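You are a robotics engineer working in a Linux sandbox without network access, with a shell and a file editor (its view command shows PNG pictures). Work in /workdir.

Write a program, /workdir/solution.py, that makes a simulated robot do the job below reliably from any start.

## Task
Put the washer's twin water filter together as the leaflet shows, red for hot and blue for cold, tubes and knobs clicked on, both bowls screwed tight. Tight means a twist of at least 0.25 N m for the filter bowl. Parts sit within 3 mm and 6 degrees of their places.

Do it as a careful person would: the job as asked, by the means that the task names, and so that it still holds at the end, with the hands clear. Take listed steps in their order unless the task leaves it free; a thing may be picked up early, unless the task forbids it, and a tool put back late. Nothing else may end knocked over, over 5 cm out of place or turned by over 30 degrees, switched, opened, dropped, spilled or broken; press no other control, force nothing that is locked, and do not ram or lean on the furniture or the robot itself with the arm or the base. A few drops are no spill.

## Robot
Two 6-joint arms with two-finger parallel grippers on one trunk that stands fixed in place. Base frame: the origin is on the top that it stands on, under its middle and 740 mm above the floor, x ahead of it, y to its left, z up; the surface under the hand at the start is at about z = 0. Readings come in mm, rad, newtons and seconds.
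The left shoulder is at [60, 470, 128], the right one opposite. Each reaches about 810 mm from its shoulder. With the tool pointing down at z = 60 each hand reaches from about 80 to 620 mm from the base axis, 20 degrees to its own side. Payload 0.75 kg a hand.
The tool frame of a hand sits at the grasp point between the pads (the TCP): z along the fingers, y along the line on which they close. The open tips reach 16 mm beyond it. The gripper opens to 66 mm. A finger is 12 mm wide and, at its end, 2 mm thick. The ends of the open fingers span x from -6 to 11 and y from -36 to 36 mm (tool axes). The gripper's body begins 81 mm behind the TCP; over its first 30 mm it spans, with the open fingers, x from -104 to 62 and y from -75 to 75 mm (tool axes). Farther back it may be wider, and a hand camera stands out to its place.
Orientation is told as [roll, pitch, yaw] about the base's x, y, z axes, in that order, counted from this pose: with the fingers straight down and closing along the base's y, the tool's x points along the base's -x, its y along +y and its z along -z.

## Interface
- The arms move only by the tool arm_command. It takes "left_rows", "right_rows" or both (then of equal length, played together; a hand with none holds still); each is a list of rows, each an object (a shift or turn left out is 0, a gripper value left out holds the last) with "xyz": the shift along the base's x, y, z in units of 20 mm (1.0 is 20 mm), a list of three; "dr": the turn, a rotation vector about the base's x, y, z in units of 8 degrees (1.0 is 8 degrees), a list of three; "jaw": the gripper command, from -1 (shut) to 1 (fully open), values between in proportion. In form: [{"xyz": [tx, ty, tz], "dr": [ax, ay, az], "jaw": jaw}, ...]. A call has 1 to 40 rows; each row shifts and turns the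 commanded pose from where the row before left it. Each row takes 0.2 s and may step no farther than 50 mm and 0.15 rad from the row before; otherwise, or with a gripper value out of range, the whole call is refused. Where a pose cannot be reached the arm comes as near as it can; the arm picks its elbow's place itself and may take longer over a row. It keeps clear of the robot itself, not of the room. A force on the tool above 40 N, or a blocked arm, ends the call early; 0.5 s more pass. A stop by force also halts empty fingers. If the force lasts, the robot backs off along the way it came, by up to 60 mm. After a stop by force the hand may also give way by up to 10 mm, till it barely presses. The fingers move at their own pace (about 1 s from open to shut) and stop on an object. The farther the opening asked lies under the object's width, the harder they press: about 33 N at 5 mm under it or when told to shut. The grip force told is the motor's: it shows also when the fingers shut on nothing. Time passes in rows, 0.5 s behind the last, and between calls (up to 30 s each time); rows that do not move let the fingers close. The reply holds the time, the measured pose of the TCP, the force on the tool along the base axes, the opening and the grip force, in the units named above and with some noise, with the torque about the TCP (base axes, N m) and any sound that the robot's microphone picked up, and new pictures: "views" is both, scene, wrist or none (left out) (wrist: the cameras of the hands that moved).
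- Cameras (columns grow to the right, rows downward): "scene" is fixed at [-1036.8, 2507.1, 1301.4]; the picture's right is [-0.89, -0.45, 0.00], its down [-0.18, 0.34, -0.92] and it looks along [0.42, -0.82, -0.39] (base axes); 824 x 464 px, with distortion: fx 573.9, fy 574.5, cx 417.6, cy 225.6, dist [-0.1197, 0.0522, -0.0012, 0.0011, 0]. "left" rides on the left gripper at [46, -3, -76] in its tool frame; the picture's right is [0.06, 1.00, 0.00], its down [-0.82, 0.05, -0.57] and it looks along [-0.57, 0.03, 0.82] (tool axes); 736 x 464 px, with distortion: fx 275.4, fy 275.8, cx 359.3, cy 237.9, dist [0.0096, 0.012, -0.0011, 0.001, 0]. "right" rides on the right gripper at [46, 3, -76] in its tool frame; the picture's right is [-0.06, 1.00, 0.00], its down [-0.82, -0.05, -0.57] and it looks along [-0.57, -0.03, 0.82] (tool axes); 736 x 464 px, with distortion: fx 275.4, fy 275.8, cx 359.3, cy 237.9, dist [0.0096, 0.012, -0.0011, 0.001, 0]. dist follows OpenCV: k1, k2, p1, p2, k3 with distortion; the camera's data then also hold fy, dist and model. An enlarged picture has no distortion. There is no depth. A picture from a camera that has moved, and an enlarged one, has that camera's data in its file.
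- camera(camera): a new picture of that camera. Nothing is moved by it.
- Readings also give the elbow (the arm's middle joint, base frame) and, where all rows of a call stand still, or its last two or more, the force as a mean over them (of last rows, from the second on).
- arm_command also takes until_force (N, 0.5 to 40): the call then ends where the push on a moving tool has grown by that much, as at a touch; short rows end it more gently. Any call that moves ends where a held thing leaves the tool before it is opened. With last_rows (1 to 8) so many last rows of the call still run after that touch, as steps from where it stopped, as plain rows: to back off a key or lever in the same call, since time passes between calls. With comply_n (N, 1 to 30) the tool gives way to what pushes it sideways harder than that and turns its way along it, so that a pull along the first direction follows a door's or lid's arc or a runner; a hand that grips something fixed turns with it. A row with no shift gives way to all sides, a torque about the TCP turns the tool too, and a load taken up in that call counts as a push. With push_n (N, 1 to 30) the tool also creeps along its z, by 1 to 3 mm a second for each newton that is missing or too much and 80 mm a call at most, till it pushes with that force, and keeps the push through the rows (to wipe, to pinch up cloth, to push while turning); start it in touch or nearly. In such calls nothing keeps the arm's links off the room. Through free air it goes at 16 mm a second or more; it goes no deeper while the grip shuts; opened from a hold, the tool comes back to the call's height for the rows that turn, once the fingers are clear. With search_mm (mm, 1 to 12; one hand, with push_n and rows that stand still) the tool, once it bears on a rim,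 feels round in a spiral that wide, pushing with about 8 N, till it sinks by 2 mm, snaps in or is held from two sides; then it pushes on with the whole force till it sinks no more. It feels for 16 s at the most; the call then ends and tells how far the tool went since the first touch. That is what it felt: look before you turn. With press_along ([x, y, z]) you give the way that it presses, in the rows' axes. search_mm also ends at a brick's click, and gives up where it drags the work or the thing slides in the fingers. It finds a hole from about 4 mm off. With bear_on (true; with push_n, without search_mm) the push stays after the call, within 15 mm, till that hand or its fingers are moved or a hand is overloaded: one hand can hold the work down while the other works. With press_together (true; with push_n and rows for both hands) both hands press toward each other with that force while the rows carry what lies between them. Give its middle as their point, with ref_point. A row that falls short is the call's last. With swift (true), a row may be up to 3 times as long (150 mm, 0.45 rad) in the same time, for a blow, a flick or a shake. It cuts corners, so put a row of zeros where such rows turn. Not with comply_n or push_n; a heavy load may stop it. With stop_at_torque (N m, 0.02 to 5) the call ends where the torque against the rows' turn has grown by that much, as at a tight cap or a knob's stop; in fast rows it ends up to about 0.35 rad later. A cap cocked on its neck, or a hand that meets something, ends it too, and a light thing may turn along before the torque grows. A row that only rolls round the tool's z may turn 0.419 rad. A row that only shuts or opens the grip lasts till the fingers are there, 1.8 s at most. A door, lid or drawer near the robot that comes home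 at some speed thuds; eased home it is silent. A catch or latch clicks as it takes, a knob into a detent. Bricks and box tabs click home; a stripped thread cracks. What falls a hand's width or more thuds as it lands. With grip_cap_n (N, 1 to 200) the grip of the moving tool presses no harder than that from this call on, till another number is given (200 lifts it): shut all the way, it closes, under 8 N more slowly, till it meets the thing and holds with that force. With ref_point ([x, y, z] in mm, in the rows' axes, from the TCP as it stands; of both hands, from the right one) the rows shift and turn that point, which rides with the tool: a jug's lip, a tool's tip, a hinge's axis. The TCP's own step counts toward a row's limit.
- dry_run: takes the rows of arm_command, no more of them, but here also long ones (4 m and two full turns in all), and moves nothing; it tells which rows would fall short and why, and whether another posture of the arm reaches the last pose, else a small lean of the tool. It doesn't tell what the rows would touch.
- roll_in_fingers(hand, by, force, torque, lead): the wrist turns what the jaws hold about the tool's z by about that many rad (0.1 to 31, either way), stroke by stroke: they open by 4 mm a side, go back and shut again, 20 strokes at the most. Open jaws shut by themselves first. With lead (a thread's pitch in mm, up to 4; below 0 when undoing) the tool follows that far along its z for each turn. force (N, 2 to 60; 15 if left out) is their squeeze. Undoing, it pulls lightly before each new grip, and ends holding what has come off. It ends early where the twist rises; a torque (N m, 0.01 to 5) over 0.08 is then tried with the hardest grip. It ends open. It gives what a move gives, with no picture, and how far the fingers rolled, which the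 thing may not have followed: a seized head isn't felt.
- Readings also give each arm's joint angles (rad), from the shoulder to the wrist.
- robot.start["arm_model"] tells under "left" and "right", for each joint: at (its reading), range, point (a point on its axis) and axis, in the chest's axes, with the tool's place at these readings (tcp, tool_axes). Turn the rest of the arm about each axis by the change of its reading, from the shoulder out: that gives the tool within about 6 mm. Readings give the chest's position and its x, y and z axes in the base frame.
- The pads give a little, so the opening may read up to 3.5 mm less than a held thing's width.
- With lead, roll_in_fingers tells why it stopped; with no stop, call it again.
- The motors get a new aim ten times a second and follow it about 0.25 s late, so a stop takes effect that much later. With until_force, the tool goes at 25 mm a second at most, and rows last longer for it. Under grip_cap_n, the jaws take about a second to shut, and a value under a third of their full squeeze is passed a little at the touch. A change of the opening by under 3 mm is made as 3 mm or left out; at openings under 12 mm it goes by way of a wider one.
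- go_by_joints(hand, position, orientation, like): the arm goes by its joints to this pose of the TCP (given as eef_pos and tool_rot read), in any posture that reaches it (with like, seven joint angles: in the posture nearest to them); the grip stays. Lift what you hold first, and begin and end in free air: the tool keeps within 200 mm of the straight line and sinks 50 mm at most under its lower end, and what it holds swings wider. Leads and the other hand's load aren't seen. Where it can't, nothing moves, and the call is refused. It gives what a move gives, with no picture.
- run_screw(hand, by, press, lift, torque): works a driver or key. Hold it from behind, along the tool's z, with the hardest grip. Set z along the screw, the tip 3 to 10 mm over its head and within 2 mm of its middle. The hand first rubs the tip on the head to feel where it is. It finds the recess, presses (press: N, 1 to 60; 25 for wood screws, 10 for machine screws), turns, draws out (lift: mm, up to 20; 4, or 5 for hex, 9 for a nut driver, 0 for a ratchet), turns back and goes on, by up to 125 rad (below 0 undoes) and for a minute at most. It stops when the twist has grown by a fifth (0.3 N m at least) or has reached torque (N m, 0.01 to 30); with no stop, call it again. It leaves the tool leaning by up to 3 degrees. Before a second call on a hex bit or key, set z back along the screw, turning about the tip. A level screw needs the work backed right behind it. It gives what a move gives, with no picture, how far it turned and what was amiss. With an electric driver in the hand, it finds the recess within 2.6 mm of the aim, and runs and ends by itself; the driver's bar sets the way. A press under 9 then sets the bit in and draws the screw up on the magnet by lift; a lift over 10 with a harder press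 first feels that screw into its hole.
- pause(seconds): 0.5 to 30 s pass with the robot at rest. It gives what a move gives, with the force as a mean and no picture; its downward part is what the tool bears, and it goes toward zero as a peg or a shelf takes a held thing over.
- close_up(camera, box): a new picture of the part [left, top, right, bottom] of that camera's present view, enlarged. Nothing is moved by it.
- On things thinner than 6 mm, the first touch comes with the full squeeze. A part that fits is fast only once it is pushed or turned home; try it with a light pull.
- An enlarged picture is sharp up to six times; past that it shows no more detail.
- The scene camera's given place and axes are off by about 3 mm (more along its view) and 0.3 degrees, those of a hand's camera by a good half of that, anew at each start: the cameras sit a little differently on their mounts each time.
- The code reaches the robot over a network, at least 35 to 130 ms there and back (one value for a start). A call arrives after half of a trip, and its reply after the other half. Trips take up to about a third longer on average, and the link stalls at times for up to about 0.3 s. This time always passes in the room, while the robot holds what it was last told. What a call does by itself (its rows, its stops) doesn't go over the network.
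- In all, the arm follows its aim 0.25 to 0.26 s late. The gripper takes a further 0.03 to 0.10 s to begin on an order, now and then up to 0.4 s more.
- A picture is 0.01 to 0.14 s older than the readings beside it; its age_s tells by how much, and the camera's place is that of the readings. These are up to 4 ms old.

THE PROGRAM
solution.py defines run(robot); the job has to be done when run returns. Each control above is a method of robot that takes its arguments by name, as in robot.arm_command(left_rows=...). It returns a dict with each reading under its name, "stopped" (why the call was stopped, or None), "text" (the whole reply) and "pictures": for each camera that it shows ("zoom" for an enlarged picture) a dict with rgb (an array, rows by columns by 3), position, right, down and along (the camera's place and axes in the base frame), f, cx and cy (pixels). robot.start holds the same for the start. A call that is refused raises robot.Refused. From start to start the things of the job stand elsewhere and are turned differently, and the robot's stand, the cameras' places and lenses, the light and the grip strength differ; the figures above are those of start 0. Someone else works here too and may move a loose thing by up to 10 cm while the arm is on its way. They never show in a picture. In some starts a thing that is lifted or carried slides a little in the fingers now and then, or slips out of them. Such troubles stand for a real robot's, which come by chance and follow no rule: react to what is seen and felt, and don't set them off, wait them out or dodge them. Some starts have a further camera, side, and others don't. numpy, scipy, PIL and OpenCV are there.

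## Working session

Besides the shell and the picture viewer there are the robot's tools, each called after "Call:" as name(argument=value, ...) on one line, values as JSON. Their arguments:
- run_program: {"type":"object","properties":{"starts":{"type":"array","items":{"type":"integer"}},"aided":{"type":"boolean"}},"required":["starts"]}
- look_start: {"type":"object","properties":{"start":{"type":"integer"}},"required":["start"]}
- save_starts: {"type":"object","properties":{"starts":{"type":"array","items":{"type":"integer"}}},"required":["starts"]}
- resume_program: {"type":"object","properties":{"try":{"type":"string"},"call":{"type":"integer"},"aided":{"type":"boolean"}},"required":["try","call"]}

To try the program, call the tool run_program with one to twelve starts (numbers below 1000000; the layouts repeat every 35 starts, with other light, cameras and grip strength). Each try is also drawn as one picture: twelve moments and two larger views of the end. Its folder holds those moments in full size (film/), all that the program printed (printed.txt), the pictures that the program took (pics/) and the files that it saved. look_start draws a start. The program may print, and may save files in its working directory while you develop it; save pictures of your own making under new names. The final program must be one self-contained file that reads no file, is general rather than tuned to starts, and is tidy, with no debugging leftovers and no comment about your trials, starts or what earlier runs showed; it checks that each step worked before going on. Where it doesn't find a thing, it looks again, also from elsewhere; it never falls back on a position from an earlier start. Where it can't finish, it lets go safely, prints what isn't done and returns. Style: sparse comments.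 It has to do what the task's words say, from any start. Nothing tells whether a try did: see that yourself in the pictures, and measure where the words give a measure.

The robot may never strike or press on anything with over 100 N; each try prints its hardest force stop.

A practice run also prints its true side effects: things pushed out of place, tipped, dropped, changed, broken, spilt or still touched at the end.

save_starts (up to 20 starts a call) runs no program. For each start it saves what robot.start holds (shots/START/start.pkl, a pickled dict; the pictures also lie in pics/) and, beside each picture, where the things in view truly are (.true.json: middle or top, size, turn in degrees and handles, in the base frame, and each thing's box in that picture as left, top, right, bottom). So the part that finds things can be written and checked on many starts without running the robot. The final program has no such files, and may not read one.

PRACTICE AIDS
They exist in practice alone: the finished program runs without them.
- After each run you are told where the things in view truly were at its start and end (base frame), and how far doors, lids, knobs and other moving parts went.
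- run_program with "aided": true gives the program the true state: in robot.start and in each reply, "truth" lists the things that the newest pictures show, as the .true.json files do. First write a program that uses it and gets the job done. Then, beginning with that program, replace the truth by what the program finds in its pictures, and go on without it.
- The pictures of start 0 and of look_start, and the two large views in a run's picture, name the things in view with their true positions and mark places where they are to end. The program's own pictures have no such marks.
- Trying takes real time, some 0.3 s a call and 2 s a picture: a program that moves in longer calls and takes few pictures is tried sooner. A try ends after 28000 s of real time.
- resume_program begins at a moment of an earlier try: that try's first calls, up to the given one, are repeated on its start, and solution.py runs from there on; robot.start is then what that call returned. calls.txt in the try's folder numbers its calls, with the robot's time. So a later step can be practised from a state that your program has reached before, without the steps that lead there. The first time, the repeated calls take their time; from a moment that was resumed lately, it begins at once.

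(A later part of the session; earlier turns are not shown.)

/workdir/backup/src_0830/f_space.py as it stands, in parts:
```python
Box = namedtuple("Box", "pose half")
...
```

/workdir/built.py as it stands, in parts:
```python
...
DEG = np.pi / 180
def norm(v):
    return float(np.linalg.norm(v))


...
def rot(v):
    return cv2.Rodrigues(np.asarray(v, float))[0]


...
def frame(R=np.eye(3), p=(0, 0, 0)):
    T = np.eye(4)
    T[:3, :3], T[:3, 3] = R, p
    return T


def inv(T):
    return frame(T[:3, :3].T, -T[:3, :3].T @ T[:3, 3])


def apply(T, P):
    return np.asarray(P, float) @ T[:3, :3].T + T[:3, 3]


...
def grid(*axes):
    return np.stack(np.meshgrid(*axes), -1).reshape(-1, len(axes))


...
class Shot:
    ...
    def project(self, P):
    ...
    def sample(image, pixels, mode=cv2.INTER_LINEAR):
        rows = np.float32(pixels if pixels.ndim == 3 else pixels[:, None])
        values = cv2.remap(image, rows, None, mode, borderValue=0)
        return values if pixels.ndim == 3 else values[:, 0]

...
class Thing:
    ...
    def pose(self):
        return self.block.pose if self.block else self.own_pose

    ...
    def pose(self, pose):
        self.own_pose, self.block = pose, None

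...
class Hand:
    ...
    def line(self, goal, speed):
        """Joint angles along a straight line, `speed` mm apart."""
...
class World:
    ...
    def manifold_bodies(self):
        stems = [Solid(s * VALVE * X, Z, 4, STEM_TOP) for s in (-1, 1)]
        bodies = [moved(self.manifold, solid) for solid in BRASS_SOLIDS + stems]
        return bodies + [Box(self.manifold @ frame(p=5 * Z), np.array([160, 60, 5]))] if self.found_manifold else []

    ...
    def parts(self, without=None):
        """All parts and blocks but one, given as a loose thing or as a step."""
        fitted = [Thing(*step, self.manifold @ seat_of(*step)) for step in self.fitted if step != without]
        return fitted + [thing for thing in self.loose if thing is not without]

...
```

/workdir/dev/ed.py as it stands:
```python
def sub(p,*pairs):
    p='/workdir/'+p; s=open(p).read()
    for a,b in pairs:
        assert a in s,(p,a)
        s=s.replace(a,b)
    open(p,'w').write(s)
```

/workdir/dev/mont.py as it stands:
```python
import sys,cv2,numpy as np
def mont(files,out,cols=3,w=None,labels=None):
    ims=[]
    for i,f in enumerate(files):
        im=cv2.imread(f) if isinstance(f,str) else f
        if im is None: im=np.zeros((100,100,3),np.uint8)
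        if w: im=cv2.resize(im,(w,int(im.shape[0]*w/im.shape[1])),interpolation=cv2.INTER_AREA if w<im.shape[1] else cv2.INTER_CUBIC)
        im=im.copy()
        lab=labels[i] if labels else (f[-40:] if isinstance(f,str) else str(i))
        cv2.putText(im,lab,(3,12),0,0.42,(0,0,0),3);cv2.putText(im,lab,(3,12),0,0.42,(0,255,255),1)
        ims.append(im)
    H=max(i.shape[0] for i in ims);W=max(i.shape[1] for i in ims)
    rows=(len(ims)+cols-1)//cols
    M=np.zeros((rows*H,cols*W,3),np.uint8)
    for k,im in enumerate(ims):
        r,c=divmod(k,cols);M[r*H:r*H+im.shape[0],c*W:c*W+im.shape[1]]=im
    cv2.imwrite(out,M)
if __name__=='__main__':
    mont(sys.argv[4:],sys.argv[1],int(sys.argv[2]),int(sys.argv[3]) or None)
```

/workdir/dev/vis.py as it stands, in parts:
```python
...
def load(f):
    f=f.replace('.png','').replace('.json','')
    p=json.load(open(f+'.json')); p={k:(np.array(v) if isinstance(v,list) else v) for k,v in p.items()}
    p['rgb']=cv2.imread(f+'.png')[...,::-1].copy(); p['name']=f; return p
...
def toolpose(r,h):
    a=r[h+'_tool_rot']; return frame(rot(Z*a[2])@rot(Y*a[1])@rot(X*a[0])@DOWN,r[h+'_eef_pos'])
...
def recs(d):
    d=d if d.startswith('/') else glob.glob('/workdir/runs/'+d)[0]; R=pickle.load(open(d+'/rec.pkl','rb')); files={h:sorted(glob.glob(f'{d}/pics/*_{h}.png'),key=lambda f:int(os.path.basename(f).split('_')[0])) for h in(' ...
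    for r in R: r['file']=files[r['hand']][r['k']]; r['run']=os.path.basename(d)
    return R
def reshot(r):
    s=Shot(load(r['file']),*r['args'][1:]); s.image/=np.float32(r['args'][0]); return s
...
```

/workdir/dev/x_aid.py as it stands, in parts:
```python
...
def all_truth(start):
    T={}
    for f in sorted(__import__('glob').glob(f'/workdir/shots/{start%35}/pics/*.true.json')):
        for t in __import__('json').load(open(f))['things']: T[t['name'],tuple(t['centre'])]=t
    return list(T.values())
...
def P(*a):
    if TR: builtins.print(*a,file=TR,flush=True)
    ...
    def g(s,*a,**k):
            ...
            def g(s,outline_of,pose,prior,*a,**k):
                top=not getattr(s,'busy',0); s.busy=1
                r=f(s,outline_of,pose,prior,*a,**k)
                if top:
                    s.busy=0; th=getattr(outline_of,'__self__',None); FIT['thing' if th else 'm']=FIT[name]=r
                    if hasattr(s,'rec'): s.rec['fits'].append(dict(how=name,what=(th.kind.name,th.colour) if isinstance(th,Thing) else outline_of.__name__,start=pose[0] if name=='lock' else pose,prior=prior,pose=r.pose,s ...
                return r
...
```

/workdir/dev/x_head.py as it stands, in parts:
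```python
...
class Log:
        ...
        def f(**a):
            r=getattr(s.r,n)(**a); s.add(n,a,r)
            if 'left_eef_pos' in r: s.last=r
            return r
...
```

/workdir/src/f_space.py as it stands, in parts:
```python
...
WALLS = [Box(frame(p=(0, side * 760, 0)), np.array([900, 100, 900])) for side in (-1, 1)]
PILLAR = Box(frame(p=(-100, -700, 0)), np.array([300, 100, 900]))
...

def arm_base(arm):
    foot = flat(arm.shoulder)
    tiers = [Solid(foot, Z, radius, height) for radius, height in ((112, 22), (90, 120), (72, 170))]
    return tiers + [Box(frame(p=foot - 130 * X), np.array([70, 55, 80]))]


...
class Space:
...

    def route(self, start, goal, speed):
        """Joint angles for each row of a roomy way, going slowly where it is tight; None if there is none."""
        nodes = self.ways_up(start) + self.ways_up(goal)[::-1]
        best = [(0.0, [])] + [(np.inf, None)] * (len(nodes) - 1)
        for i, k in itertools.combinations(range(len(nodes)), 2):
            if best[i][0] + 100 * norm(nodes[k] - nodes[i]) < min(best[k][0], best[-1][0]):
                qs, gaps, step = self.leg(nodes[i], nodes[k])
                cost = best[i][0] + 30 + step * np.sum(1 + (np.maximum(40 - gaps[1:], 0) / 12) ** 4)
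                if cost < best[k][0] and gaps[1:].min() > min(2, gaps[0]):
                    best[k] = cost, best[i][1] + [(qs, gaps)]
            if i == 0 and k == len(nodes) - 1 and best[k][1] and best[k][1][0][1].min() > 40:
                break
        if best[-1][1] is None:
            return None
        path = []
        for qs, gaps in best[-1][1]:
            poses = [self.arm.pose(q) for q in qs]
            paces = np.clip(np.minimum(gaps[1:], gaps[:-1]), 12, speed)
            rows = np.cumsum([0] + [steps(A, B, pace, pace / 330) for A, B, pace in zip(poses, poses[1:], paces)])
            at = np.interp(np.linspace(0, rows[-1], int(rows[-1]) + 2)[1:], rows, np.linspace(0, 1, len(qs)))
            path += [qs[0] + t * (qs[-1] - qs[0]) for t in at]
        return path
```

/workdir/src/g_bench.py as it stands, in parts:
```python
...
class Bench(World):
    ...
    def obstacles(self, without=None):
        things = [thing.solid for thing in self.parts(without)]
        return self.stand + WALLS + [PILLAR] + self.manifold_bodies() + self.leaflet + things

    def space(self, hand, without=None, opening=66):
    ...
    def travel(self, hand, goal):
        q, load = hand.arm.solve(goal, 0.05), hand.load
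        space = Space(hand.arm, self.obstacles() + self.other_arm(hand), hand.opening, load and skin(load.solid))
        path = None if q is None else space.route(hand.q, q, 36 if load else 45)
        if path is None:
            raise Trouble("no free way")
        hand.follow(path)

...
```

```bash
cd /workdir/dev && cat near.py | head -40; cat ../src/d_arm.py; ./r <<'E'
from vis import *
L=pickle.load(open('/workdir/runs/046_start403/log.pkl','rb'))
for k in (383,384,397,398,399,400,401):
    n,a,r=L[k]; print(k,n,len(a.get('right_rows',[])),r['right_eef_pos'],r['right_tool_rot'],r['right_joint angles'],r['right_force'],r['right_wrist_torque'],r['right_elbow'],r['left_eef_pos'])
print(L[399][2]['text'])
for t in L[398][2]['truth']: print(t['name'],t['centre'],t['yaw'],t['tilt'])
E
```

```text
from vis import *
# near.py run x,y,z size scale cols calls(from-to)  crops round a base-frame point
R=recs(sys.argv[1]); p=np.array(eval(sys.argv[2]),float); size,sc,cols=int(sys.argv[3]),float(sys.argv[4]),int(sys.argv[5]); ims=[];ls=[]
for a in sys.argv[6:]:
    lo,hi=map(int,a.split('-')) if '-' in a else (int(a),)*2
    for r in R:
        if lo<=r['call']<=hi:
            s=reshot(r); u=s.project(apply(inv(r['camera']),p))[0]; u=np.clip(u,size/2,np.array([736,464])-size/2).astype(int)-size//2
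            im=cv2.resize(cv2.imread(r['file'])[u[1]:u[1]+size,u[0]:u[0]+size],None,fx=sc,fy=sc,interpolation=cv2.INTER_CUBIC); ims.append(np.clip(im*(150/np.percentile(im,80)),0,255).astype(np.uint8)); ls.append('#%d'%r['call'])
mont(ims,'/tmp/m.png',cols,labels=ls)


class Arm:
    """Six joints: waist, shoulder, elbow, forearm roll, wrist pitch and hand roll."""

    LOW = np.array([-2.6, -1.65, 0.55, -2.3, 0.35, -2.9])
    HIGH = np.array([2.6, 1.13, 2.9, 2.3, 2.08, 2.9])

    def __init__(self, model, chest):
        point = np.array(model["point"]) + chest
        self.shoulder = point[1]
        self.upper, self.fore = norm(point[3] - point[1]), norm(point[5] - point[3])
        self.hand = norm(np.array(model["tcp"]) + chest - point[5])
        side = np.sign(model["axis"][0][2])
        self.signs = np.array([side, 1, 1, side, 1, side])
        ahead, _, up = (point[3] - point[1]) @ rot(Z * side * model["at"][0])
        self.crook = np.arctan2(ahead, up) - model["at"][1]

    def links(self, q):
        """The elbow, the wrist and the tool's frame."""
        waist = rot(Z * q[0])
        forearm = waist @ rot(Y * (q[1] + q[2]))
        elbow = self.shoulder + waist @ [np.sin(q[1] + self.crook), 0, np.cos(q[1] + self.crook)] * self.upper
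        wrist = elbow + forearm[:, 2] * self.fore
        R = forearm @ rot(Z * q[3]) @ rot(Y * q[4]) @ rot(Z * q[5])
        return elbow, wrist, frame(R, wrist + R[:, 2] * self.hand)

    def pose(self, q):
        return self.links(q)[2]

    def corner(self, q):
        """The bend of the upper arm, behind the elbow."""
        return self.shoulder + rot(Z * q[0]) @ [np.sin(q[1]), 0, np.cos(q[1])] * self.upper * np.cos(self.crook)

    def solve(self, T, slack=0.0):
        """The joint angles for a tool pose, or None where it lies out of comfortable reach."""
        d = T[:3, 3] - T[:3, 2] * self.hand - self.shoulder
        a, b, c = self.upper, self.fore, norm(d)
        if not 120 < c < a + b:
            return None
        waist = np.arctan2(d[1], d[0])
        lean = angle(d, Z) - np.arccos((a * a + c * c - b * b) / (2 * a * c))
        bend = np.arccos((c * c - a * a - b * b) / (2 * a * b))
        R = (rot(Z * waist) @ rot(Y * (lean + bend))).T @ T[:3, :3]
        q = np.array([waist, lean - self.crook, bend + self.crook, np.arctan2(R[1, 2], R[0, 2]),
                      np.arccos(np.clip(R[2, 2], -1, 1)), np.arctan2(R[2, 1], -R[2, 0])])
        return q if np.all(q > self.LOW - slack) and np.all(q < self.HIGH + slack) else None


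class Calibration:
    """Kalman filter over the manifold's place and each arm's joint errors: a lasting part and a passing one."""

    LASTING = np.array([0.03, 0.02, 0.025, 0.04, 0.045, 0.04])
    PASSING = np.array([0.0025, 0.002, 0.003, 0.004, 0.004, 0.005])

    def __init__(self):
        self.state = np.zeros(27)
        self.cover = np.diag(np.r_[self.LASTING, self.PASSING, self.LASTING, self.PASSING, 0, 0, 0] ** 2)

    def errors(self, index, state=None):
        state = self.state if state is None else state
        return state[12 * index:12 * index + 12].reshape(2, 6).sum(0)

    def lasting(self, index):
        return self.state[12 * index:12 * index + 6]

    def manifold(self, state=None):
        x, y, yaw = (self.state if state is None else state)[24:]
        return frame(rot(Z * yaw), (x, y, 0))

    def place_manifold(self, pose):
        self.state[24:] = pose[0, 3], pose[1, 3], np.arctan2(pose[1, 0], pose[0, 0])
        self.cover[24:], self.cover[:, 24:] = 0, 0
        self.cover[24:, 24:] = np.diag([50.0, 50.0, 0.3]) ** 2

    def travelled(self, index, way):
        kept, part = np.exp(-norm(way) / 0.3), slice(12 * index + 6, 12 * index + 12)
        self.state[part] *= kept
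        self.cover[part] *= kept
        self.cover[:, part] *= kept
        self.cover[part, part] += np.diag(self.PASSING ** 2 * (1 - kept ** 2) + 0.0005 ** 2)
        self.cover[24:, 24:] += np.diag([0.1, 0.1, 0.0005]) ** 2

    def observe(self, index, camera_at, fit):
        """Takes in a fit of the manifold; False, with nothing changed, where it is too far from the forecast."""
        def miss(state):
            return offset(inv(fit.pose) @ inv(camera_at(self.errors(index, state))) @ self.manifold(state))

        noise = np.linalg.inv(fit.information + spread(30, 30, 30, 10, 10, 10))
        noise += np.linalg.inv(spread(0.1, 0.1, 0.2, 0.1, 0.1, 0.1))
        state = self.state
        for _ in range(3):
            here = miss(state)
            H = np.transpose([(miss(state + 1e-5 * e) - here) / 1e-5 for e in np.eye(27)])
            surprise = H @ (state - self.state) - here
            weight = np.linalg.inv(H @ self.cover @ H.T + noise)
            gain = self.cover @ H.T @ weight
            state = self.state + gain @ surprise
        if surprise @ weight @ surprise > 60:
            return False
        self.state, self.cover = state, self.cover - gain @ H @ self.cover
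        self.cover = (self.cover + self.cover.T) / 2
        return True
383 arm_command 1 [279.0, -119.9, 76.8] [0.03, -0.483, 1.86] [0.808, 0.171, 0.0, 1.962, 0.579, 0.869, -1.41] [1.0, -0.5, -5.1] [0.14, -0.08, -0.06] [135.8, -391.0, 413.0] [291.3, 467.5, 304.5]
384 arm_command 35 [367.9, -399.7, 111.2] [-0.169, 1.019, -0.951] [-0.108, 0.438, 0.0, 1.695, 0.572, 1.878, 0.667] [1.8, 0.6, 2.1] [-0.03, 0.11, 0.07] [240.0, -489.1, 374.1] [290.6, 467.8, 304.8]
397 arm_command 5 [338.8, -309.6, 211.6] [-0.258, 0.465, 1.318] [0.796, 0.01, 0.0, 1.705, -0.456, 1.695, -0.578] [-4.3, -4.1, -3.1] [0.17, 0.0, 0.08] [103.9, -425.0, 426.9] [290.5, 467.7, 304.5]
398 arm_command 1 [339.2, -309.6, 212.0] [-0.26, 0.466, 1.316] [0.798, 0.012, 0.0, 1.702, -0.459, 1.696, -0.578] [-3.3, -4.7, -3.0] [0.15, -0.04, 0.07] [103.9, -425.0, 426.9] [290.5, 467.7, 304.5]
399 arm_command 20 [499.6, -430.7, 174.1] [0.227, 0.392, -0.014] [-0.014, 0.578, 0.0, 0.97, 0.248, 1.976, 0.099] [3.7, -1.3, 3.6] [0.06, -0.74, -0.05] [274.1, -473.0, 347.0] [290.5, 467.8, 304.5]
400 arm_command 0 [499.2, -430.7, 174.4] [0.222, 0.396, -0.026] [-0.012, 0.578, 0.0, 0.969, 0.246, 1.977, 0.112] [-8.0, 0.2, -3.3] [0.04, -0.13, -0.04] [274.1, -473.0, 347.0] [290.5, 467.7, 304.5]
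401 arm_command 0 [499.2, -430.6, 174.5] [0.222, 0.396, -0.026] [-0.012, 0.578, 0.0, 0.969, 0.246, 1.979, 0.112] [-7.9, 0.6, -2.9] [0.01, -0.1, -0.05] [274.1, -473.0, 347.0] [290.5, 467.7, 304.5]
clock: 688.6
left_eef_pos: [290.5, 467.8, 304.5]
left_tool_rot: [-0.07, 0.039, -0.014]
left_force: [0.3, -0.8, 0.6]
left_wrist_torque: [0.04, 0.02, -0.04]
left_grip_width: 66.0
left_grasp_force: 0.0
left_joint angles: [-0.049, -0.367, 0.0, 1.688, 0.07, 1.862, -0.044]
left_elbow: [7.9, 466.9, 429.1]
right_eef_pos: [499.6, -430.7, 174.1]
right_tool_rot: [0.227, 0.392, -0.014]
right_force: [3.7, -1.3, 3.6]
right_wrist_torque: [0.06, -0.74, -0.05]
right_grip_width: 65.5
right_grasp_force: 0.1
right_joint angles: [-0.014, 0.578, 0.0, 0.97, 0.248, 1.976, 0.099]
right_elbow: [274.1, -473.0, 347.0]
right joints allow a turn about the tool's z of: [2.793, -3.142]
chest position: [0.0, 0.1, 127.9]
chest axes: [[1.0, 0.0001, 0.0001], [-0.0001, 1.0, 0.0], [-0.0001, 0.0, 1.0]]
stops so far: 1, the hardest at 91 N
stopped in row 20 (right hand): the force on the tool passed its limit at 91 N (the readings are from after the stop); the commanded pose is now the measured one
filter manifold [131.0, -61.0, 31.0] -94.0 0
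bowl seal [135.0, -3.0, 44.0] -22.0 0
red cartridge [135.0, -2.0, 74.0] -61.0 0
bowl seal [126.0, -118.0, 45.0] -113.0 0
blue cartridge [127.0, -119.0, 74.0] -88.0 0
strainer tube [135.0, -3.0, 82.0] -137.0 0
filter bowl [135.0, -3.0, 94.0] -79.0 0
red valve knob [72.0, 162.0, 11.0] 73.0 0
strainer tube [127.0, -119.0, 82.0] -123.0 0
filter bowl [480.0, -404.0, 28.0] -94.0 90
blue valve knob [216.0, -428.0, 11.0] -141.0 0
holder block [307.0, -257.0, 11.0] -95.0 0
leaflet [478.0, -80.0, 133.0] -97.0 0
```

```bash
cd /workdir/dev && ./r <<'E'
from vis import *
L=pickle.load(open('/workdir/runs/046_start403/log.pkl','rb'))
n,a,r=L[399]; p=np.array(L[398][2]['right_eef_pos']); R=toolpose(L[398][2],'right')[:3,:3]
for k,row in enumerate(a['right_rows']):
    p=p+20*np.array(row['xyz']); R=rot(np.array(row['dr'])*8*DEG)@R; print(k+1,p.round(),R[:,2].round(2),R[:,0].round(2))
R_=recs('046_start403'); ims=[];ls=[]
for r in R_:
    if 386<=r['call']<=418: ims.append(cv2.resize(cv2.imread(r['file']),None,fx=.55,fy=.55)); ls.append(str(r['call']))
mont(ims,'/tmp/m.png',4,labels=ls)
print(L[0][2]['pictures'].keys() if hasattr(L[0][2]['pictures'],'keys') else L[0][2]['pictures'])
E
ls /workdir/runs/046_start403/film /workdir/runs/046_start403/pics | head -30
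```

```text
1 [ 339. -323.  222.] [ 0.09 -0.43 -0.9 ] [-0.34 -0.86  0.38]
2 [ 339. -334.  227.] [ 0.04 -0.39 -0.92] [-0.44 -0.83  0.34]
3 [ 340. -344.  232.] [-0.01 -0.34 -0.94] [-0.54 -0.79  0.29]
4 [ 340. -354.  238.] [-0.05 -0.29 -0.96] [-0.63 -0.73  0.25]
5 [ 340. -364.  244.] [-0.08 -0.23 -0.97] [-0.71 -0.67  0.22]
6 [ 339. -373.  251.] [-0.1  -0.17 -0.98] [-0.79 -0.59  0.18]
7 [ 339. -382.  259.] [-0.12 -0.1  -0.99] [-0.85 -0.5   0.15]
8 [ 338. -391.  268.] [-0.13 -0.03 -0.99] [-0.91 -0.4   0.13]
9 [ 337. -400.  278.] [-0.13  0.04 -0.99] [-0.95 -0.29  0.11]
10 [ 336. -408.  288.] [-0.12  0.11 -0.99] [-0.98 -0.18  0.1 ]
11 [ 334. -417.  300.] [-0.1   0.18 -0.98] [-0.99 -0.07  0.09]
12 [ 332. -426.  312.] [-0.07  0.25 -0.97] [-1.    0.05  0.08]
13 [ 375. -426.  291.] [-0.14  0.25 -0.96] [-0.99  0.04  0.16]
14 [ 411. -427.  271.] [-0.2   0.25 -0.95] [-0.98  0.04  0.21]
15 [ 443. -428.  245.] [-0.25  0.25 -0.94] [-0.96  0.04  0.26]
16 [ 472. -428.  216.] [-0.29  0.25 -0.92] [-0.95  0.03  0.31]
17 [ 496. -429.  182.] [-0.34  0.24 -0.91] [-0.93  0.03  0.36]
18 [ 515. -429.  148.] [-0.38  0.24 -0.89] [-0.92  0.03  0.4 ]
19 [ 528. -430.  116.] [-0.41  0.24 -0.88] [-0.9   0.02  0.43]
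20 [ 536. -430.   89.] [-0.44  0.24 -0.86] [-0.89  0.02  0.46]
dict_keys(['scene', 'right', 'left', 'side'])
/workdir/runs/046_start403/film:
00_0s.png
01_40s.png
02_100s.png
03_124s.png
04_172s.png
05_247s.png
06_343s.png
07_470s.png
08_652s.png
09_770s.png
10_901s.png
11_1001s.png

/workdir/runs/046_start403/pics:
000_left.json
000_left.png
000_right.json
000_right.png
000_scene.json
000_scene.png
000_side.json
000_side.png
005_left.json
005_left.png
009_right.json
009_right.png
013_left.json
013_left.png
016_left.json
```

View /tmp/m.png

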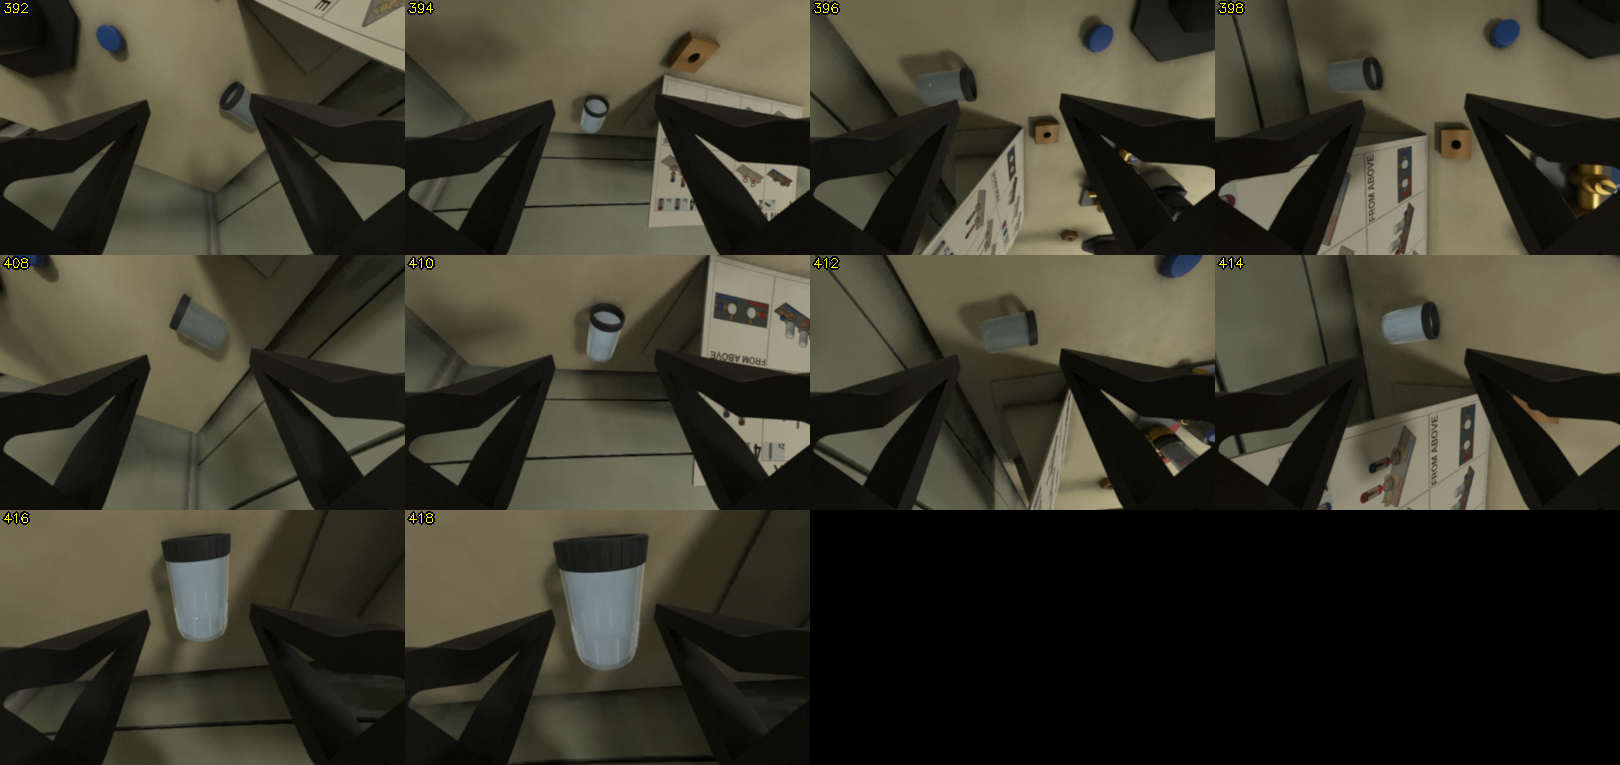

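```bash
cd /workdir/dev && ./r <<'E'
from vis import *
def topview(R,calls=None,cell=4):
    xs,ys=np.arange(200,1000,cell),np.arange(-800,800,cell)
    G=grid(xs,ys,[0.]); acc=np.zeros((len(ys),len(xs),3)); n=np.zeros((len(ys),len(xs),1))
    for r in R:
        s=reshot(r); P=apply(inv(r['camera']),G); u=s.project(P).reshape(len(ys),len(xs),2)
        m=(s.sample(s.free,u,cv2.INTER_NEAREST)>0)&(P[:,2]>30).reshape(len(ys),len(xs))
        w=m[...,None]/np.linalg.norm(P,axis=1).reshape(len(ys),len(xs),1)**4
        acc+=s.sample(s.image,u)*w; n+=w
    im=np.clip(acc/np.maximum(n,1e-20)*140,0,255).astype(np.uint8)[...,::-1].copy()
    for x in range(300,1000,100): cv2.line(im,((x-200)//cell,0),((x-200)//cell,8),(0,255,255),1); cv2.line(im,((x-200)//cell,196),((x-200)//cell,204),(0,255,255),1)
    return im
ims=[];ls=[]
for d in sorted(glob.glob('/workdir/runs/046*')):
    R=[r for r in recs(d) if r['call']<68]; ims.append(topview(R)); lf=[t for r in R for t in r['truth'] if t['name']=='leaflet'][0]; ls.append(d[-4:]+' %d'%lf['centre'][0])
mont(ims,'/tmp/m.png',8,labels=ls)
E
cp /workdir/runs/046_start403/film/08_652s.png /tmp/m2.png
```

```text
Traceback (most recent call last):
  File "/tmp/_r13618.py", line 15, in <module>
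    R=[r for r in recs(d) if r['call']<68]; ims.append(topview(R)); lf=[t for r in R for t in r['truth'] if t['name']=='leaflet'][0]; ls.append(d[-4:]+' %d'%lf['centre'][0])
                                                                       ~~~~~~~~~~~~~~~~~~~~~~~~~~~~~~~~~~~~~~~~~~~~~~~~~~~~~~~~~~^^^
IndexError: list index out of range
```

View /tmp/m.png

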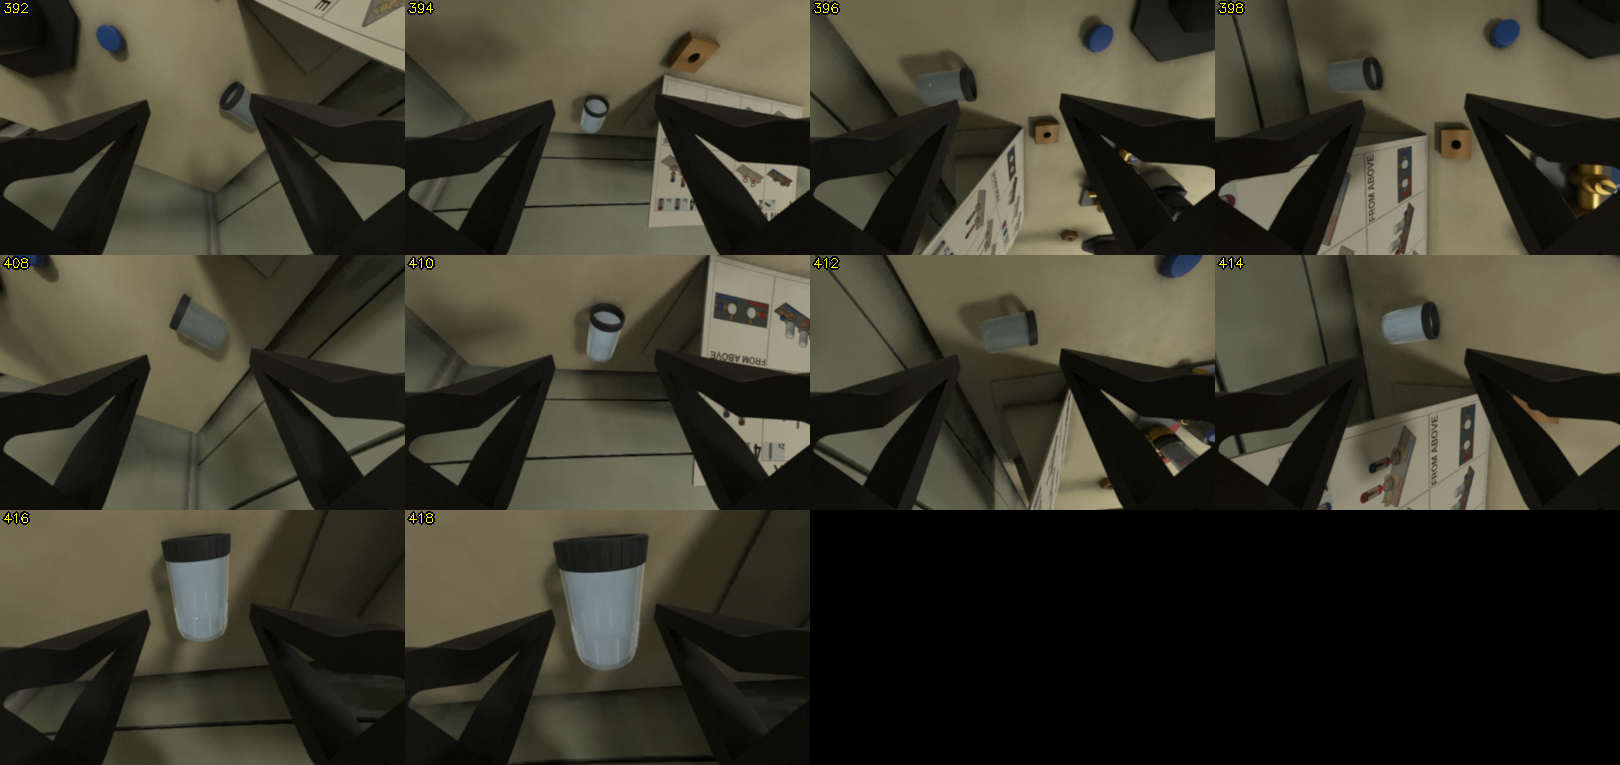

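View /tmp/m2.png

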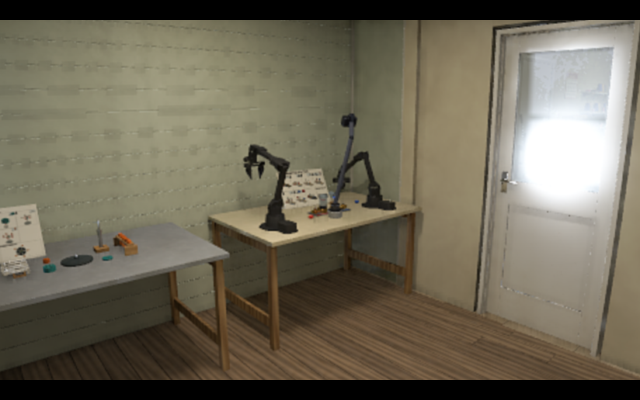

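```bash
cd /workdir/dev && cat > t35.py <<'E'
from vis import *
def topview(R,calls=None,cell=4):
    xs,ys=np.arange(200,1000,cell),np.arange(-800,800,cell)
    G=grid(xs,ys,[0.]); acc=np.zeros((len(ys),len(xs),3)); n=np.zeros((len(ys),len(xs),1))
    for r in R:
        s=reshot(r); P=apply(inv(r['camera']),G); u=s.project(P).reshape(len(ys),len(xs),2)
        m=(s.sample(s.free,u,cv2.INTER_NEAREST)>0)&(P[:,2]>30).reshape(len(ys),len(xs))
        w=m[...,None]/np.linalg.norm(P,axis=1).reshape(len(ys),len(xs),1)**4
        acc+=s.sample(s.image,u)*w; n+=w
    im=np.clip(acc/np.maximum(n,1e-20)*140,0,255).astype(np.uint8)[...,::-1].copy()
    for x in range(300,1000,100): cv2.line(im,((x-200)//cell,0),((x-200)//cell,8),(0,255,255),1); cv2.line(im,((x-200)//cell,196),((x-200)//cell,204),(0,255,255),1)
    return im
def leaf(n): return [t for t in all_truth(n) if t['name']=='leaflet'][0]
if __name__=='__main__':
    ims=[];ls=[]
    for d in sorted(glob.glob('/workdir/runs/046*')+glob.glob('/workdir/runs/043*')):
        R=[r for r in recs(d) if r['call']<46]; ims.append(topview(R)); n=int(d.split('start')[-1]); ls.append('%d %d'%(n%35,leaf(n)['centre'][0]))
    mont(ims,'/tmp/m.png',8,labels=ls)
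    print([(n,int(leaf(n)['centre'][0]),int(leaf(n)['yaw'])) for n in range(35)])
E
python3 t35.py
```

```text
Traceback (most recent call last):
  File "/workdir/dev/t35.py", line 17, in <module>
    R=[r for r in recs(d) if r['call']<46]; ims.append(topview(R)); n=int(d.split('start')[-1]); ls.append('%d %d'%(n%35,leaf(n)['centre'][0]))
                                                                                                                         ~~~~^^^
  File "/workdir/dev/t35.py", line 13, in leaf
    def leaf(n): return [t for t in all_truth(n) if t['name']=='leaflet'][0]
                        ~~~~~~~~~~~~~~~~~~~~~~~~~~~~~~~~~~~~~~~~~~~~~~~~~^^^
IndexError: list index out of range
```

View /tmp/m.png

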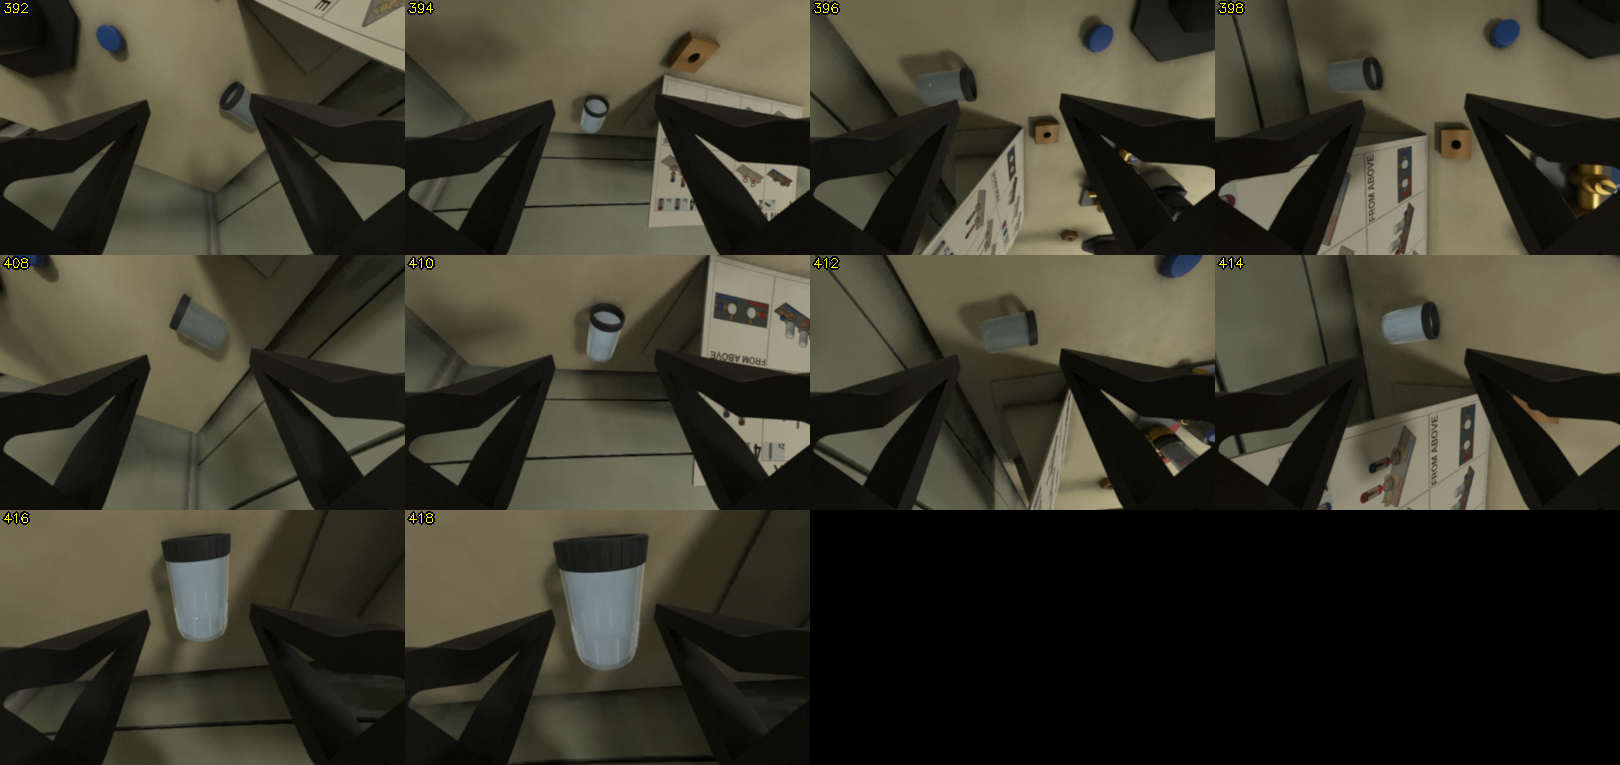

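```bash
cd /workdir/dev && sed -i "s/^def leaf(n).*/def leaf(n): return ([t for t in all_truth(n) if t['name']=='leaflet']+[dict(centre=[0,0,0],yaw=0)])[0]/" t35.py && python3 t35.py
```

```text
[(0, 604, -88), (1, 640, -92), (2, 588, -96), (3, 615, -85), (4, 618, -93), (5, 625, -91), (6, 0, 0), (7, 635, -87), (8, 0, 0), (9, 639, -92), (10, 598, -93), (11, 625, -95), (12, 603, -90), (13, 545, -91), (14, 640, -86), (15, 581, -86), (16, 596, -87), (17, 635, -88), (18, 478, -97), (19, 634, -87), (20, 630, -95), (21, 632, -84), (22, 650, -86), (23, 576, -86), (24, 0, 0), (25, 641, -85), (26, 504, -87), (27, 0, 0), (28, 576, -94), (29, 554, -85), (30, 620, -96), (31, 594, -91), (32, 583, -94), (33, 631, -87), (34, 645, -91)]
```

View /tmp/m.png

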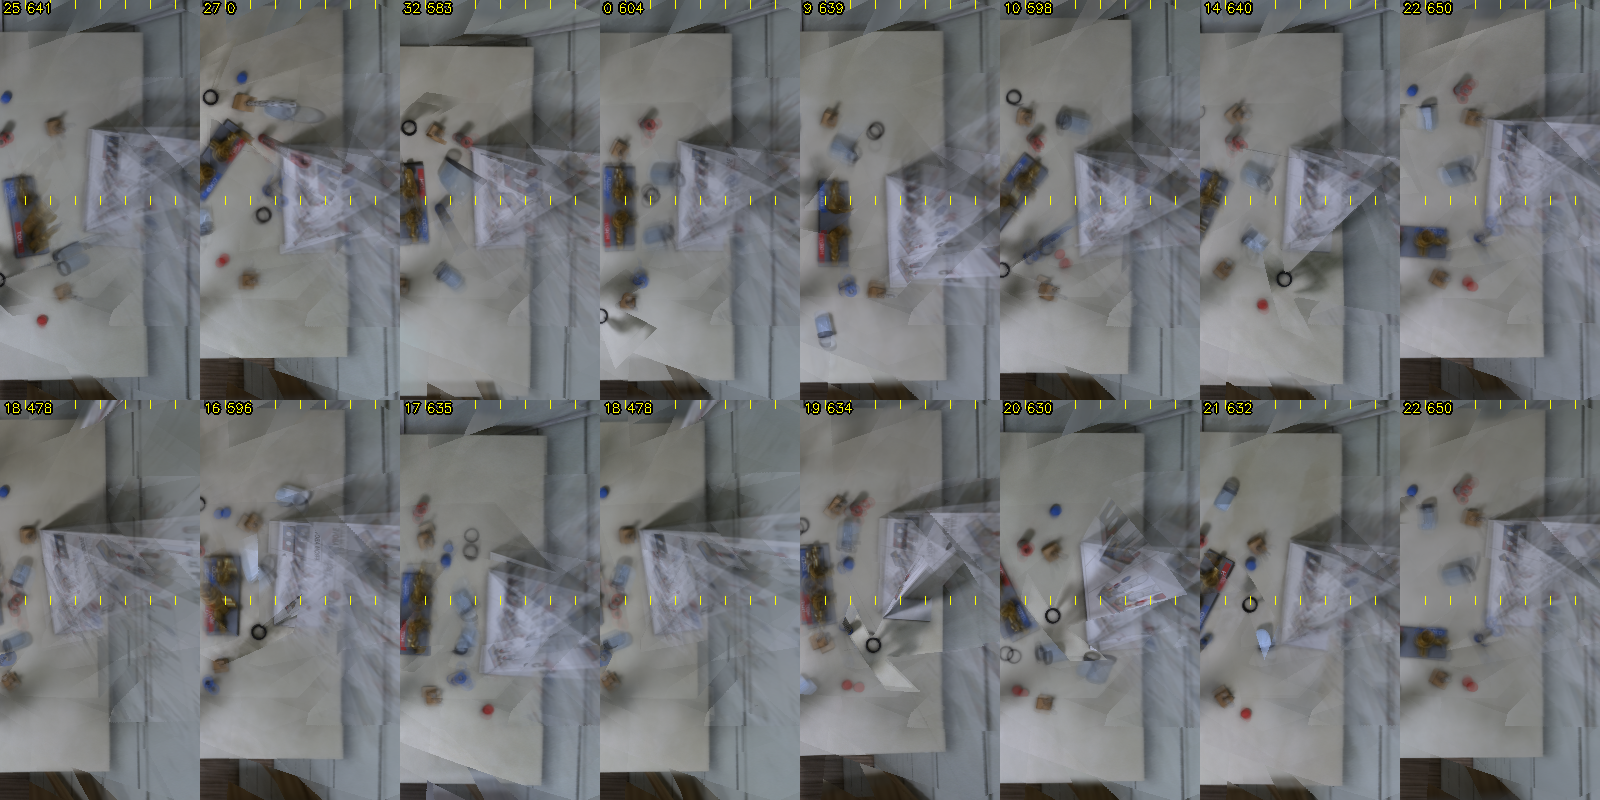

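```bash
cd /workdir/dev && ./r <<'E'
from t35 import *
seen={}
for d in sorted(glob.glob('/workdir/runs/0[34]*/rec.pkl'))[::-1]:
    d=os.path.dirname(d); n=int(d.split('start')[-1])%35
    if n in seen or not os.path.isdir(d+'/pics'): continue
    cks=sorted(glob.glob(d+'/ck*.pkl'),key=lambda f:int(f.split('ck')[-1][:-4]))
    try:
        R=[r for r in recs(d) if r['call']<46]; lf=pickle.load(open(cks[0],'rb'))['leaflet']
        if len(R)<12: continue
        im=topview(R).astype(float)
    except Exception as e: continue
    cool=np.log((im[...,0]+5)/(im[...,2]+5))
    es=[]
    for rows in (slice(60,110),slice(300,345)):
        prof=np.median(cool[rows],0); g=prof[4:]-prof[:-4]; g[:80]=0; es.append(200+4*(g.argmax()+2))
    seen[n]=(int(lf[0][0][0,3]) if lf else None,es)
for n in sorted(seen): print(n,seen[n],[e-seen[n][0] for e in seen[n][1]],end=' | ')
E
cd /workdir; grep -E '^(==|!!|RECOVER|PICK|SET| hunt| update| take_over| inspect| push_| take_up|  SOUND| load|DROP| sight)' runs/046_start405/trace.txt | awk '/== knob/{f=1} f' | cut -c1-200
```

```text
0 (713, [np.int64(724), np.int64(728)]) [np.int64(11), np.int64(15)] | 1 (749, [np.int64(764), np.int64(780)]) [np.int64(15), np.int64(31)] | 2 (700, [np.int64(728), np.int64(728)]) [np.int64(28), np.int64(28)] | 3 (717, [np.int64(756), np.int64(768)]) [np.int64(39), np.int64(51)] | 4 (725, [np.int64(768), np.int64(776)]) [np.int64(43), np.int64(51)] | 5 (734, [np.int64(796), np.int64(772)]) [np.int64(62), np.int64(38)] | 6 (726, [np.int64(768), np.int64(768)]) [np.int64(42), np.int64(42)] | 7 (741, [np.int64(768), np.int64(772)]) [np.int64(27), np.int64(31)] | 8 (742, [np.int64(772), np.int64(780)]) [np.int64(30), np.int64(38)] | 9 (749, [np.int64(776), np.int64(772)]) [np.int64(27), np.int64(23)] | 10 (701, [np.int64(728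), np.int64(720)]) [np.int64(27), np.int64(19)] | 11 (732, [np.int64(764), np.int64(784)]) [np.int64(32), np.int64(52)] | 14 (737, [np.int64(764), np.int64(772)]) [np.int64(27), np.int64(35)] | 15 (689, [np.int64(724), np.int64(724)]) [np.int64(35), np.int64(35)] | 16 (705, [np.int64(776), np.int64(768)]) [np.int64(71), np.int64(63)] | 17 (741, [np.int64(784), np.int64(768)]) [np.int64(43), np.int64(27)] | 18 (584, [np.int64(624), np.int64(636)]) [np.int64(40), np.int64(52)] | 19 (737, [np.int64(768), np.int64(776)]) [np.int64(31), np.int64(39)] | 20 (733, [np.int64(776), np.int64(772)]) [np.int64(43), np.int64(39)] | 21 (737, [np.int64(760), np.int64(776)]) [np.int64(23), np.int64(39)] | 22 (757, [np.int64(784), np.int64(772)]) [np.int64(27), np.int64(15)] | 23 (685, [np.int64(724), np.int64(732)]) [np.int64(39), np.int64(47)] | 24 (666, [np.int64(676), np.int64(688)]) [np.int64(10), np.int64(22)] | 25 (745, [np.int64(776), np.int64(776)]) [np.int64(31), np.int64(31)] | 26 (613, [np.int64(732), np.int64(716)]) [np.int64(119), np.int64(103)] | 27 (729, [np.int64(772), np.int64(792)]) [np.int64(43), np.int64(63)] | 29 (657, [np.int64(716), np.int64(720)]) [np.int64(59), np.int64(63)] | 30 (728, [np.int64(772), np.int64(780)]) [np.int64(44), np.int64(52)] | 32 (693, [np.int64(728), np.int64(720)]) [np.int64(35), np.int64(27)] | 33 (733, [np.int64(768), np.int64(768)]) [np.int64(35), np.int64(35)] | == knob red #496 t771
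PICK #496 red knob left [265. 364.  10.] tilt 0 grip 15
 update #498 1 ckn:1.00 missing []
 sight #498 red knob 1.00/56 [266.88 361.51  10.2 ] T[271 362  11]/0
 sight #500 red knob 0.00/56 [266.88 361.51  10.2 ] T[221 284  11]/0
!! pick #500 the red knob is not where it was
RECOVER #500
 update #517 5 cbl:1.00 ckn:0.00 ckn:1.00 missing []
== knob red #517 t806
PICK #517 red knob left [217. 282.  10.] tilt 0 grip 15
 update #519 1 ckn:1.00 missing []
 sight #519 red knob 1.00/56 [217.77 281.27  10.47] T[221 284  11]/0
 sight #521 red knob 1.00/56 [217.77 280.59  10.51] T[221 284  11]/0
 load #526 0.98/48 [-0.02  0.01 13.73] [ 0.27  0.   -0.96] w 35.0
SET #526 [100.  60.   0.] 1.0
 load #528 0.85/48 [-0.23  0.02 14.03] [ 0.27  0.01 -0.96] w 35.0
 sight #534 red knob 0.91/56 [99.05 59.36 10.62] T[103  64  11]/0
== knob red #535 t840
PICK #535 red knob right [99. 59. 11.] tilt 0 grip 0
 update #538 1 ckn:0.89 missing []
 sight #538 red knob 0.85/66 [99.45 61.84 11.78] T[103  64  11]/0
 sight #540 red knob 0.86/66 [99.63 61.87 11.73] T[103  64  11]/0
 sight #542 red knob 0.87/66 [99.5  61.99 11.93] T[103  64  11]/0
 load #547 0.90/39 [-0.63  0.15 11.17] [ 0.04  0.   -1.  ] w 33.6
  SOUND #560 ['heard: snap']
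 inspect #566 knob 0.98/66 high 1.5 R[-128.3    0.8   57. ]/0
== knob blue #568 t896
PICK #568 blue knob right [ 414. -356.   11.] tilt 0 grip 0
 update #570 1 ckn:0.91 missing []
 sight #570 blue knob 0.89/66 [ 408.22 -354.88    8.97] T[ 412 -354   11]/0
 sight #572 blue knob 0.89/66 [ 408.18 -355.02    9.95] T[ 412 -354   11]/0
 load #577 0.86/41 [ 0.16  0.06 13.05] [ 0.03  0.   -1.  ] w 35.0
SET #577 [100.  60.   0.] 1.0
 load #579 0.73/41 [-0.34 -0.1  13.09] [ 0.05  0.   -1.  ] w 34.7
 sight #585 blue knob 0.81/66 [102.67  58.36  12.21] T[104  60  11]/0
== knob blue #586 t931
PICK #586 blue knob left [103.  58.  12.] tilt 1 grip 0
 update #589 1 cbl:1.00 ckn:0.84 missing []
 sight #589 blue knob 0.83/66 [101.04  57.07  10.57] T[104  60  11]/0
 sight #591 blue knob 0.89/66 [100.91  56.44  11.36] T[104  60  11]/0
 load #596 0.65/41 [ 0.9   0.08 15.33] [ 0.03  0.   -1.  ] w 34.7
  SOUND #611 ['heard: snap']
 inspect #617 knob 0.97/66 high 1.4 R[127.4  -1.3  57. ]/0
```

```bash
cd /workdir/dev && cat fake.py && ./r <<'E'
from ed import sub
sub('src/g_bench.py',
('''        things = [thing.solid for thing in self.parts(without)]
        return self.stand + WALLS + [PILLAR] + self.manifold_bodies() + self.leaflet + things
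''','''        room = WALLS + [PILLAR] + self.leaflet + [wall_behind(box) for box in self.leaflet]
        return self.stand + room + self.manifold_bodies() + [thing.solid for thing in self.parts(without)]
'''),
('space.route(hand.q, q, 36 if load else 45)','space.route(hand.q, q)'))
sub('src/f_space.py',
('''def arm_base(arm):''','''def wall_behind(leaflet):
    return Box(frame(p=(leaflet.pose[0, 3] + 110, 0, 0)), np.array([100, 900, 900]))


def arm_base(arm):'''),
('def route(self, start, goal, speed):','def route(self, start, goal):'),
('gaps[:-1]), 12, speed)','gaps[:-1]), 12, 33)'))
E
grep -n "route(" /workdir/src/* /workdir/dev/*.py
```

```text
from vis import *
import vis,time
class R0:
    def __init__(s,n): s.start=pickle.load(open(f'/workdir/shots/{n}/start.pkl','rb'))
def bench(n):
    b=Bench(R0(n)); tr=truths([],n); t=[t for t in tr if 'manifold' in t['name']][0]
    b.loose=[x for x in map(true_thing,tr) if x]; b.calibration.place_manifold(frame(rot(Z*t['yaw']*DEG),flat(t['centre']))); b.found_manifold=True
    for t in tr:
        if t['name']=='leaflet': b.leaflet=[Box(frame(rot(Z*t['yaw']*DEG),flat(t['centre']))@frame(p=(0,-96.5,0))@LEAFLET_FACE@frame(p=(0,145,153)),np.array([216,150,158]))]
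    return b
if __name__=='__main__':
  for n in map(int,sys.argv[1:]):
    b=bench(n); P=Planner(b); t0=time.time(); o=[]
    for k,c in STEPS:
            s=k.name[0]+':'
            for it in range(4):
                ts=[t for t in b.loose if t.kind is k and t.colour in(None,c)]
                if not ts: s+='?'; break
                seat=(b.manifold@seat_of(k,c))[:3,3]; oth=(b.manifold@seat_of(k,'blue'))[:3,3]
                th=min(ts,key=lambda t:norm(t.centre-seat)-norm(t.centre-oth)); p=P.fetch(th,c)
                if p is None: s+='NONE'; break
                q=p.final and p.hand.arm.solve(shifted(b.manifold,Z*(k.entry+10-k.seat))@p.place@p.grip); s+='' if q is False or q[2]>.9 else '[%.2f]'%q[2]; s+='%s%d%s(%d)'%(p.hand.name[0].upper(),round(angle(p.grip[:3,2],-Z)/DEG),'' if p.final else '>' if p.place[2,2]>.9 else '_',p.cost)
                if p.final: b.loose.remove(th); break
                th.pose=p.place
            b.fitted.append((k,c)); o.append(s)
    print(n,' '.join(o),'%.0fs'%(time.time()-t0),flush=True)
/workdir/src/f_space.py:99:    def route(self, start, goal):
/workdir/src/g_bench.py:52:        path = None if q is None else space.route(hand.q, q)
```

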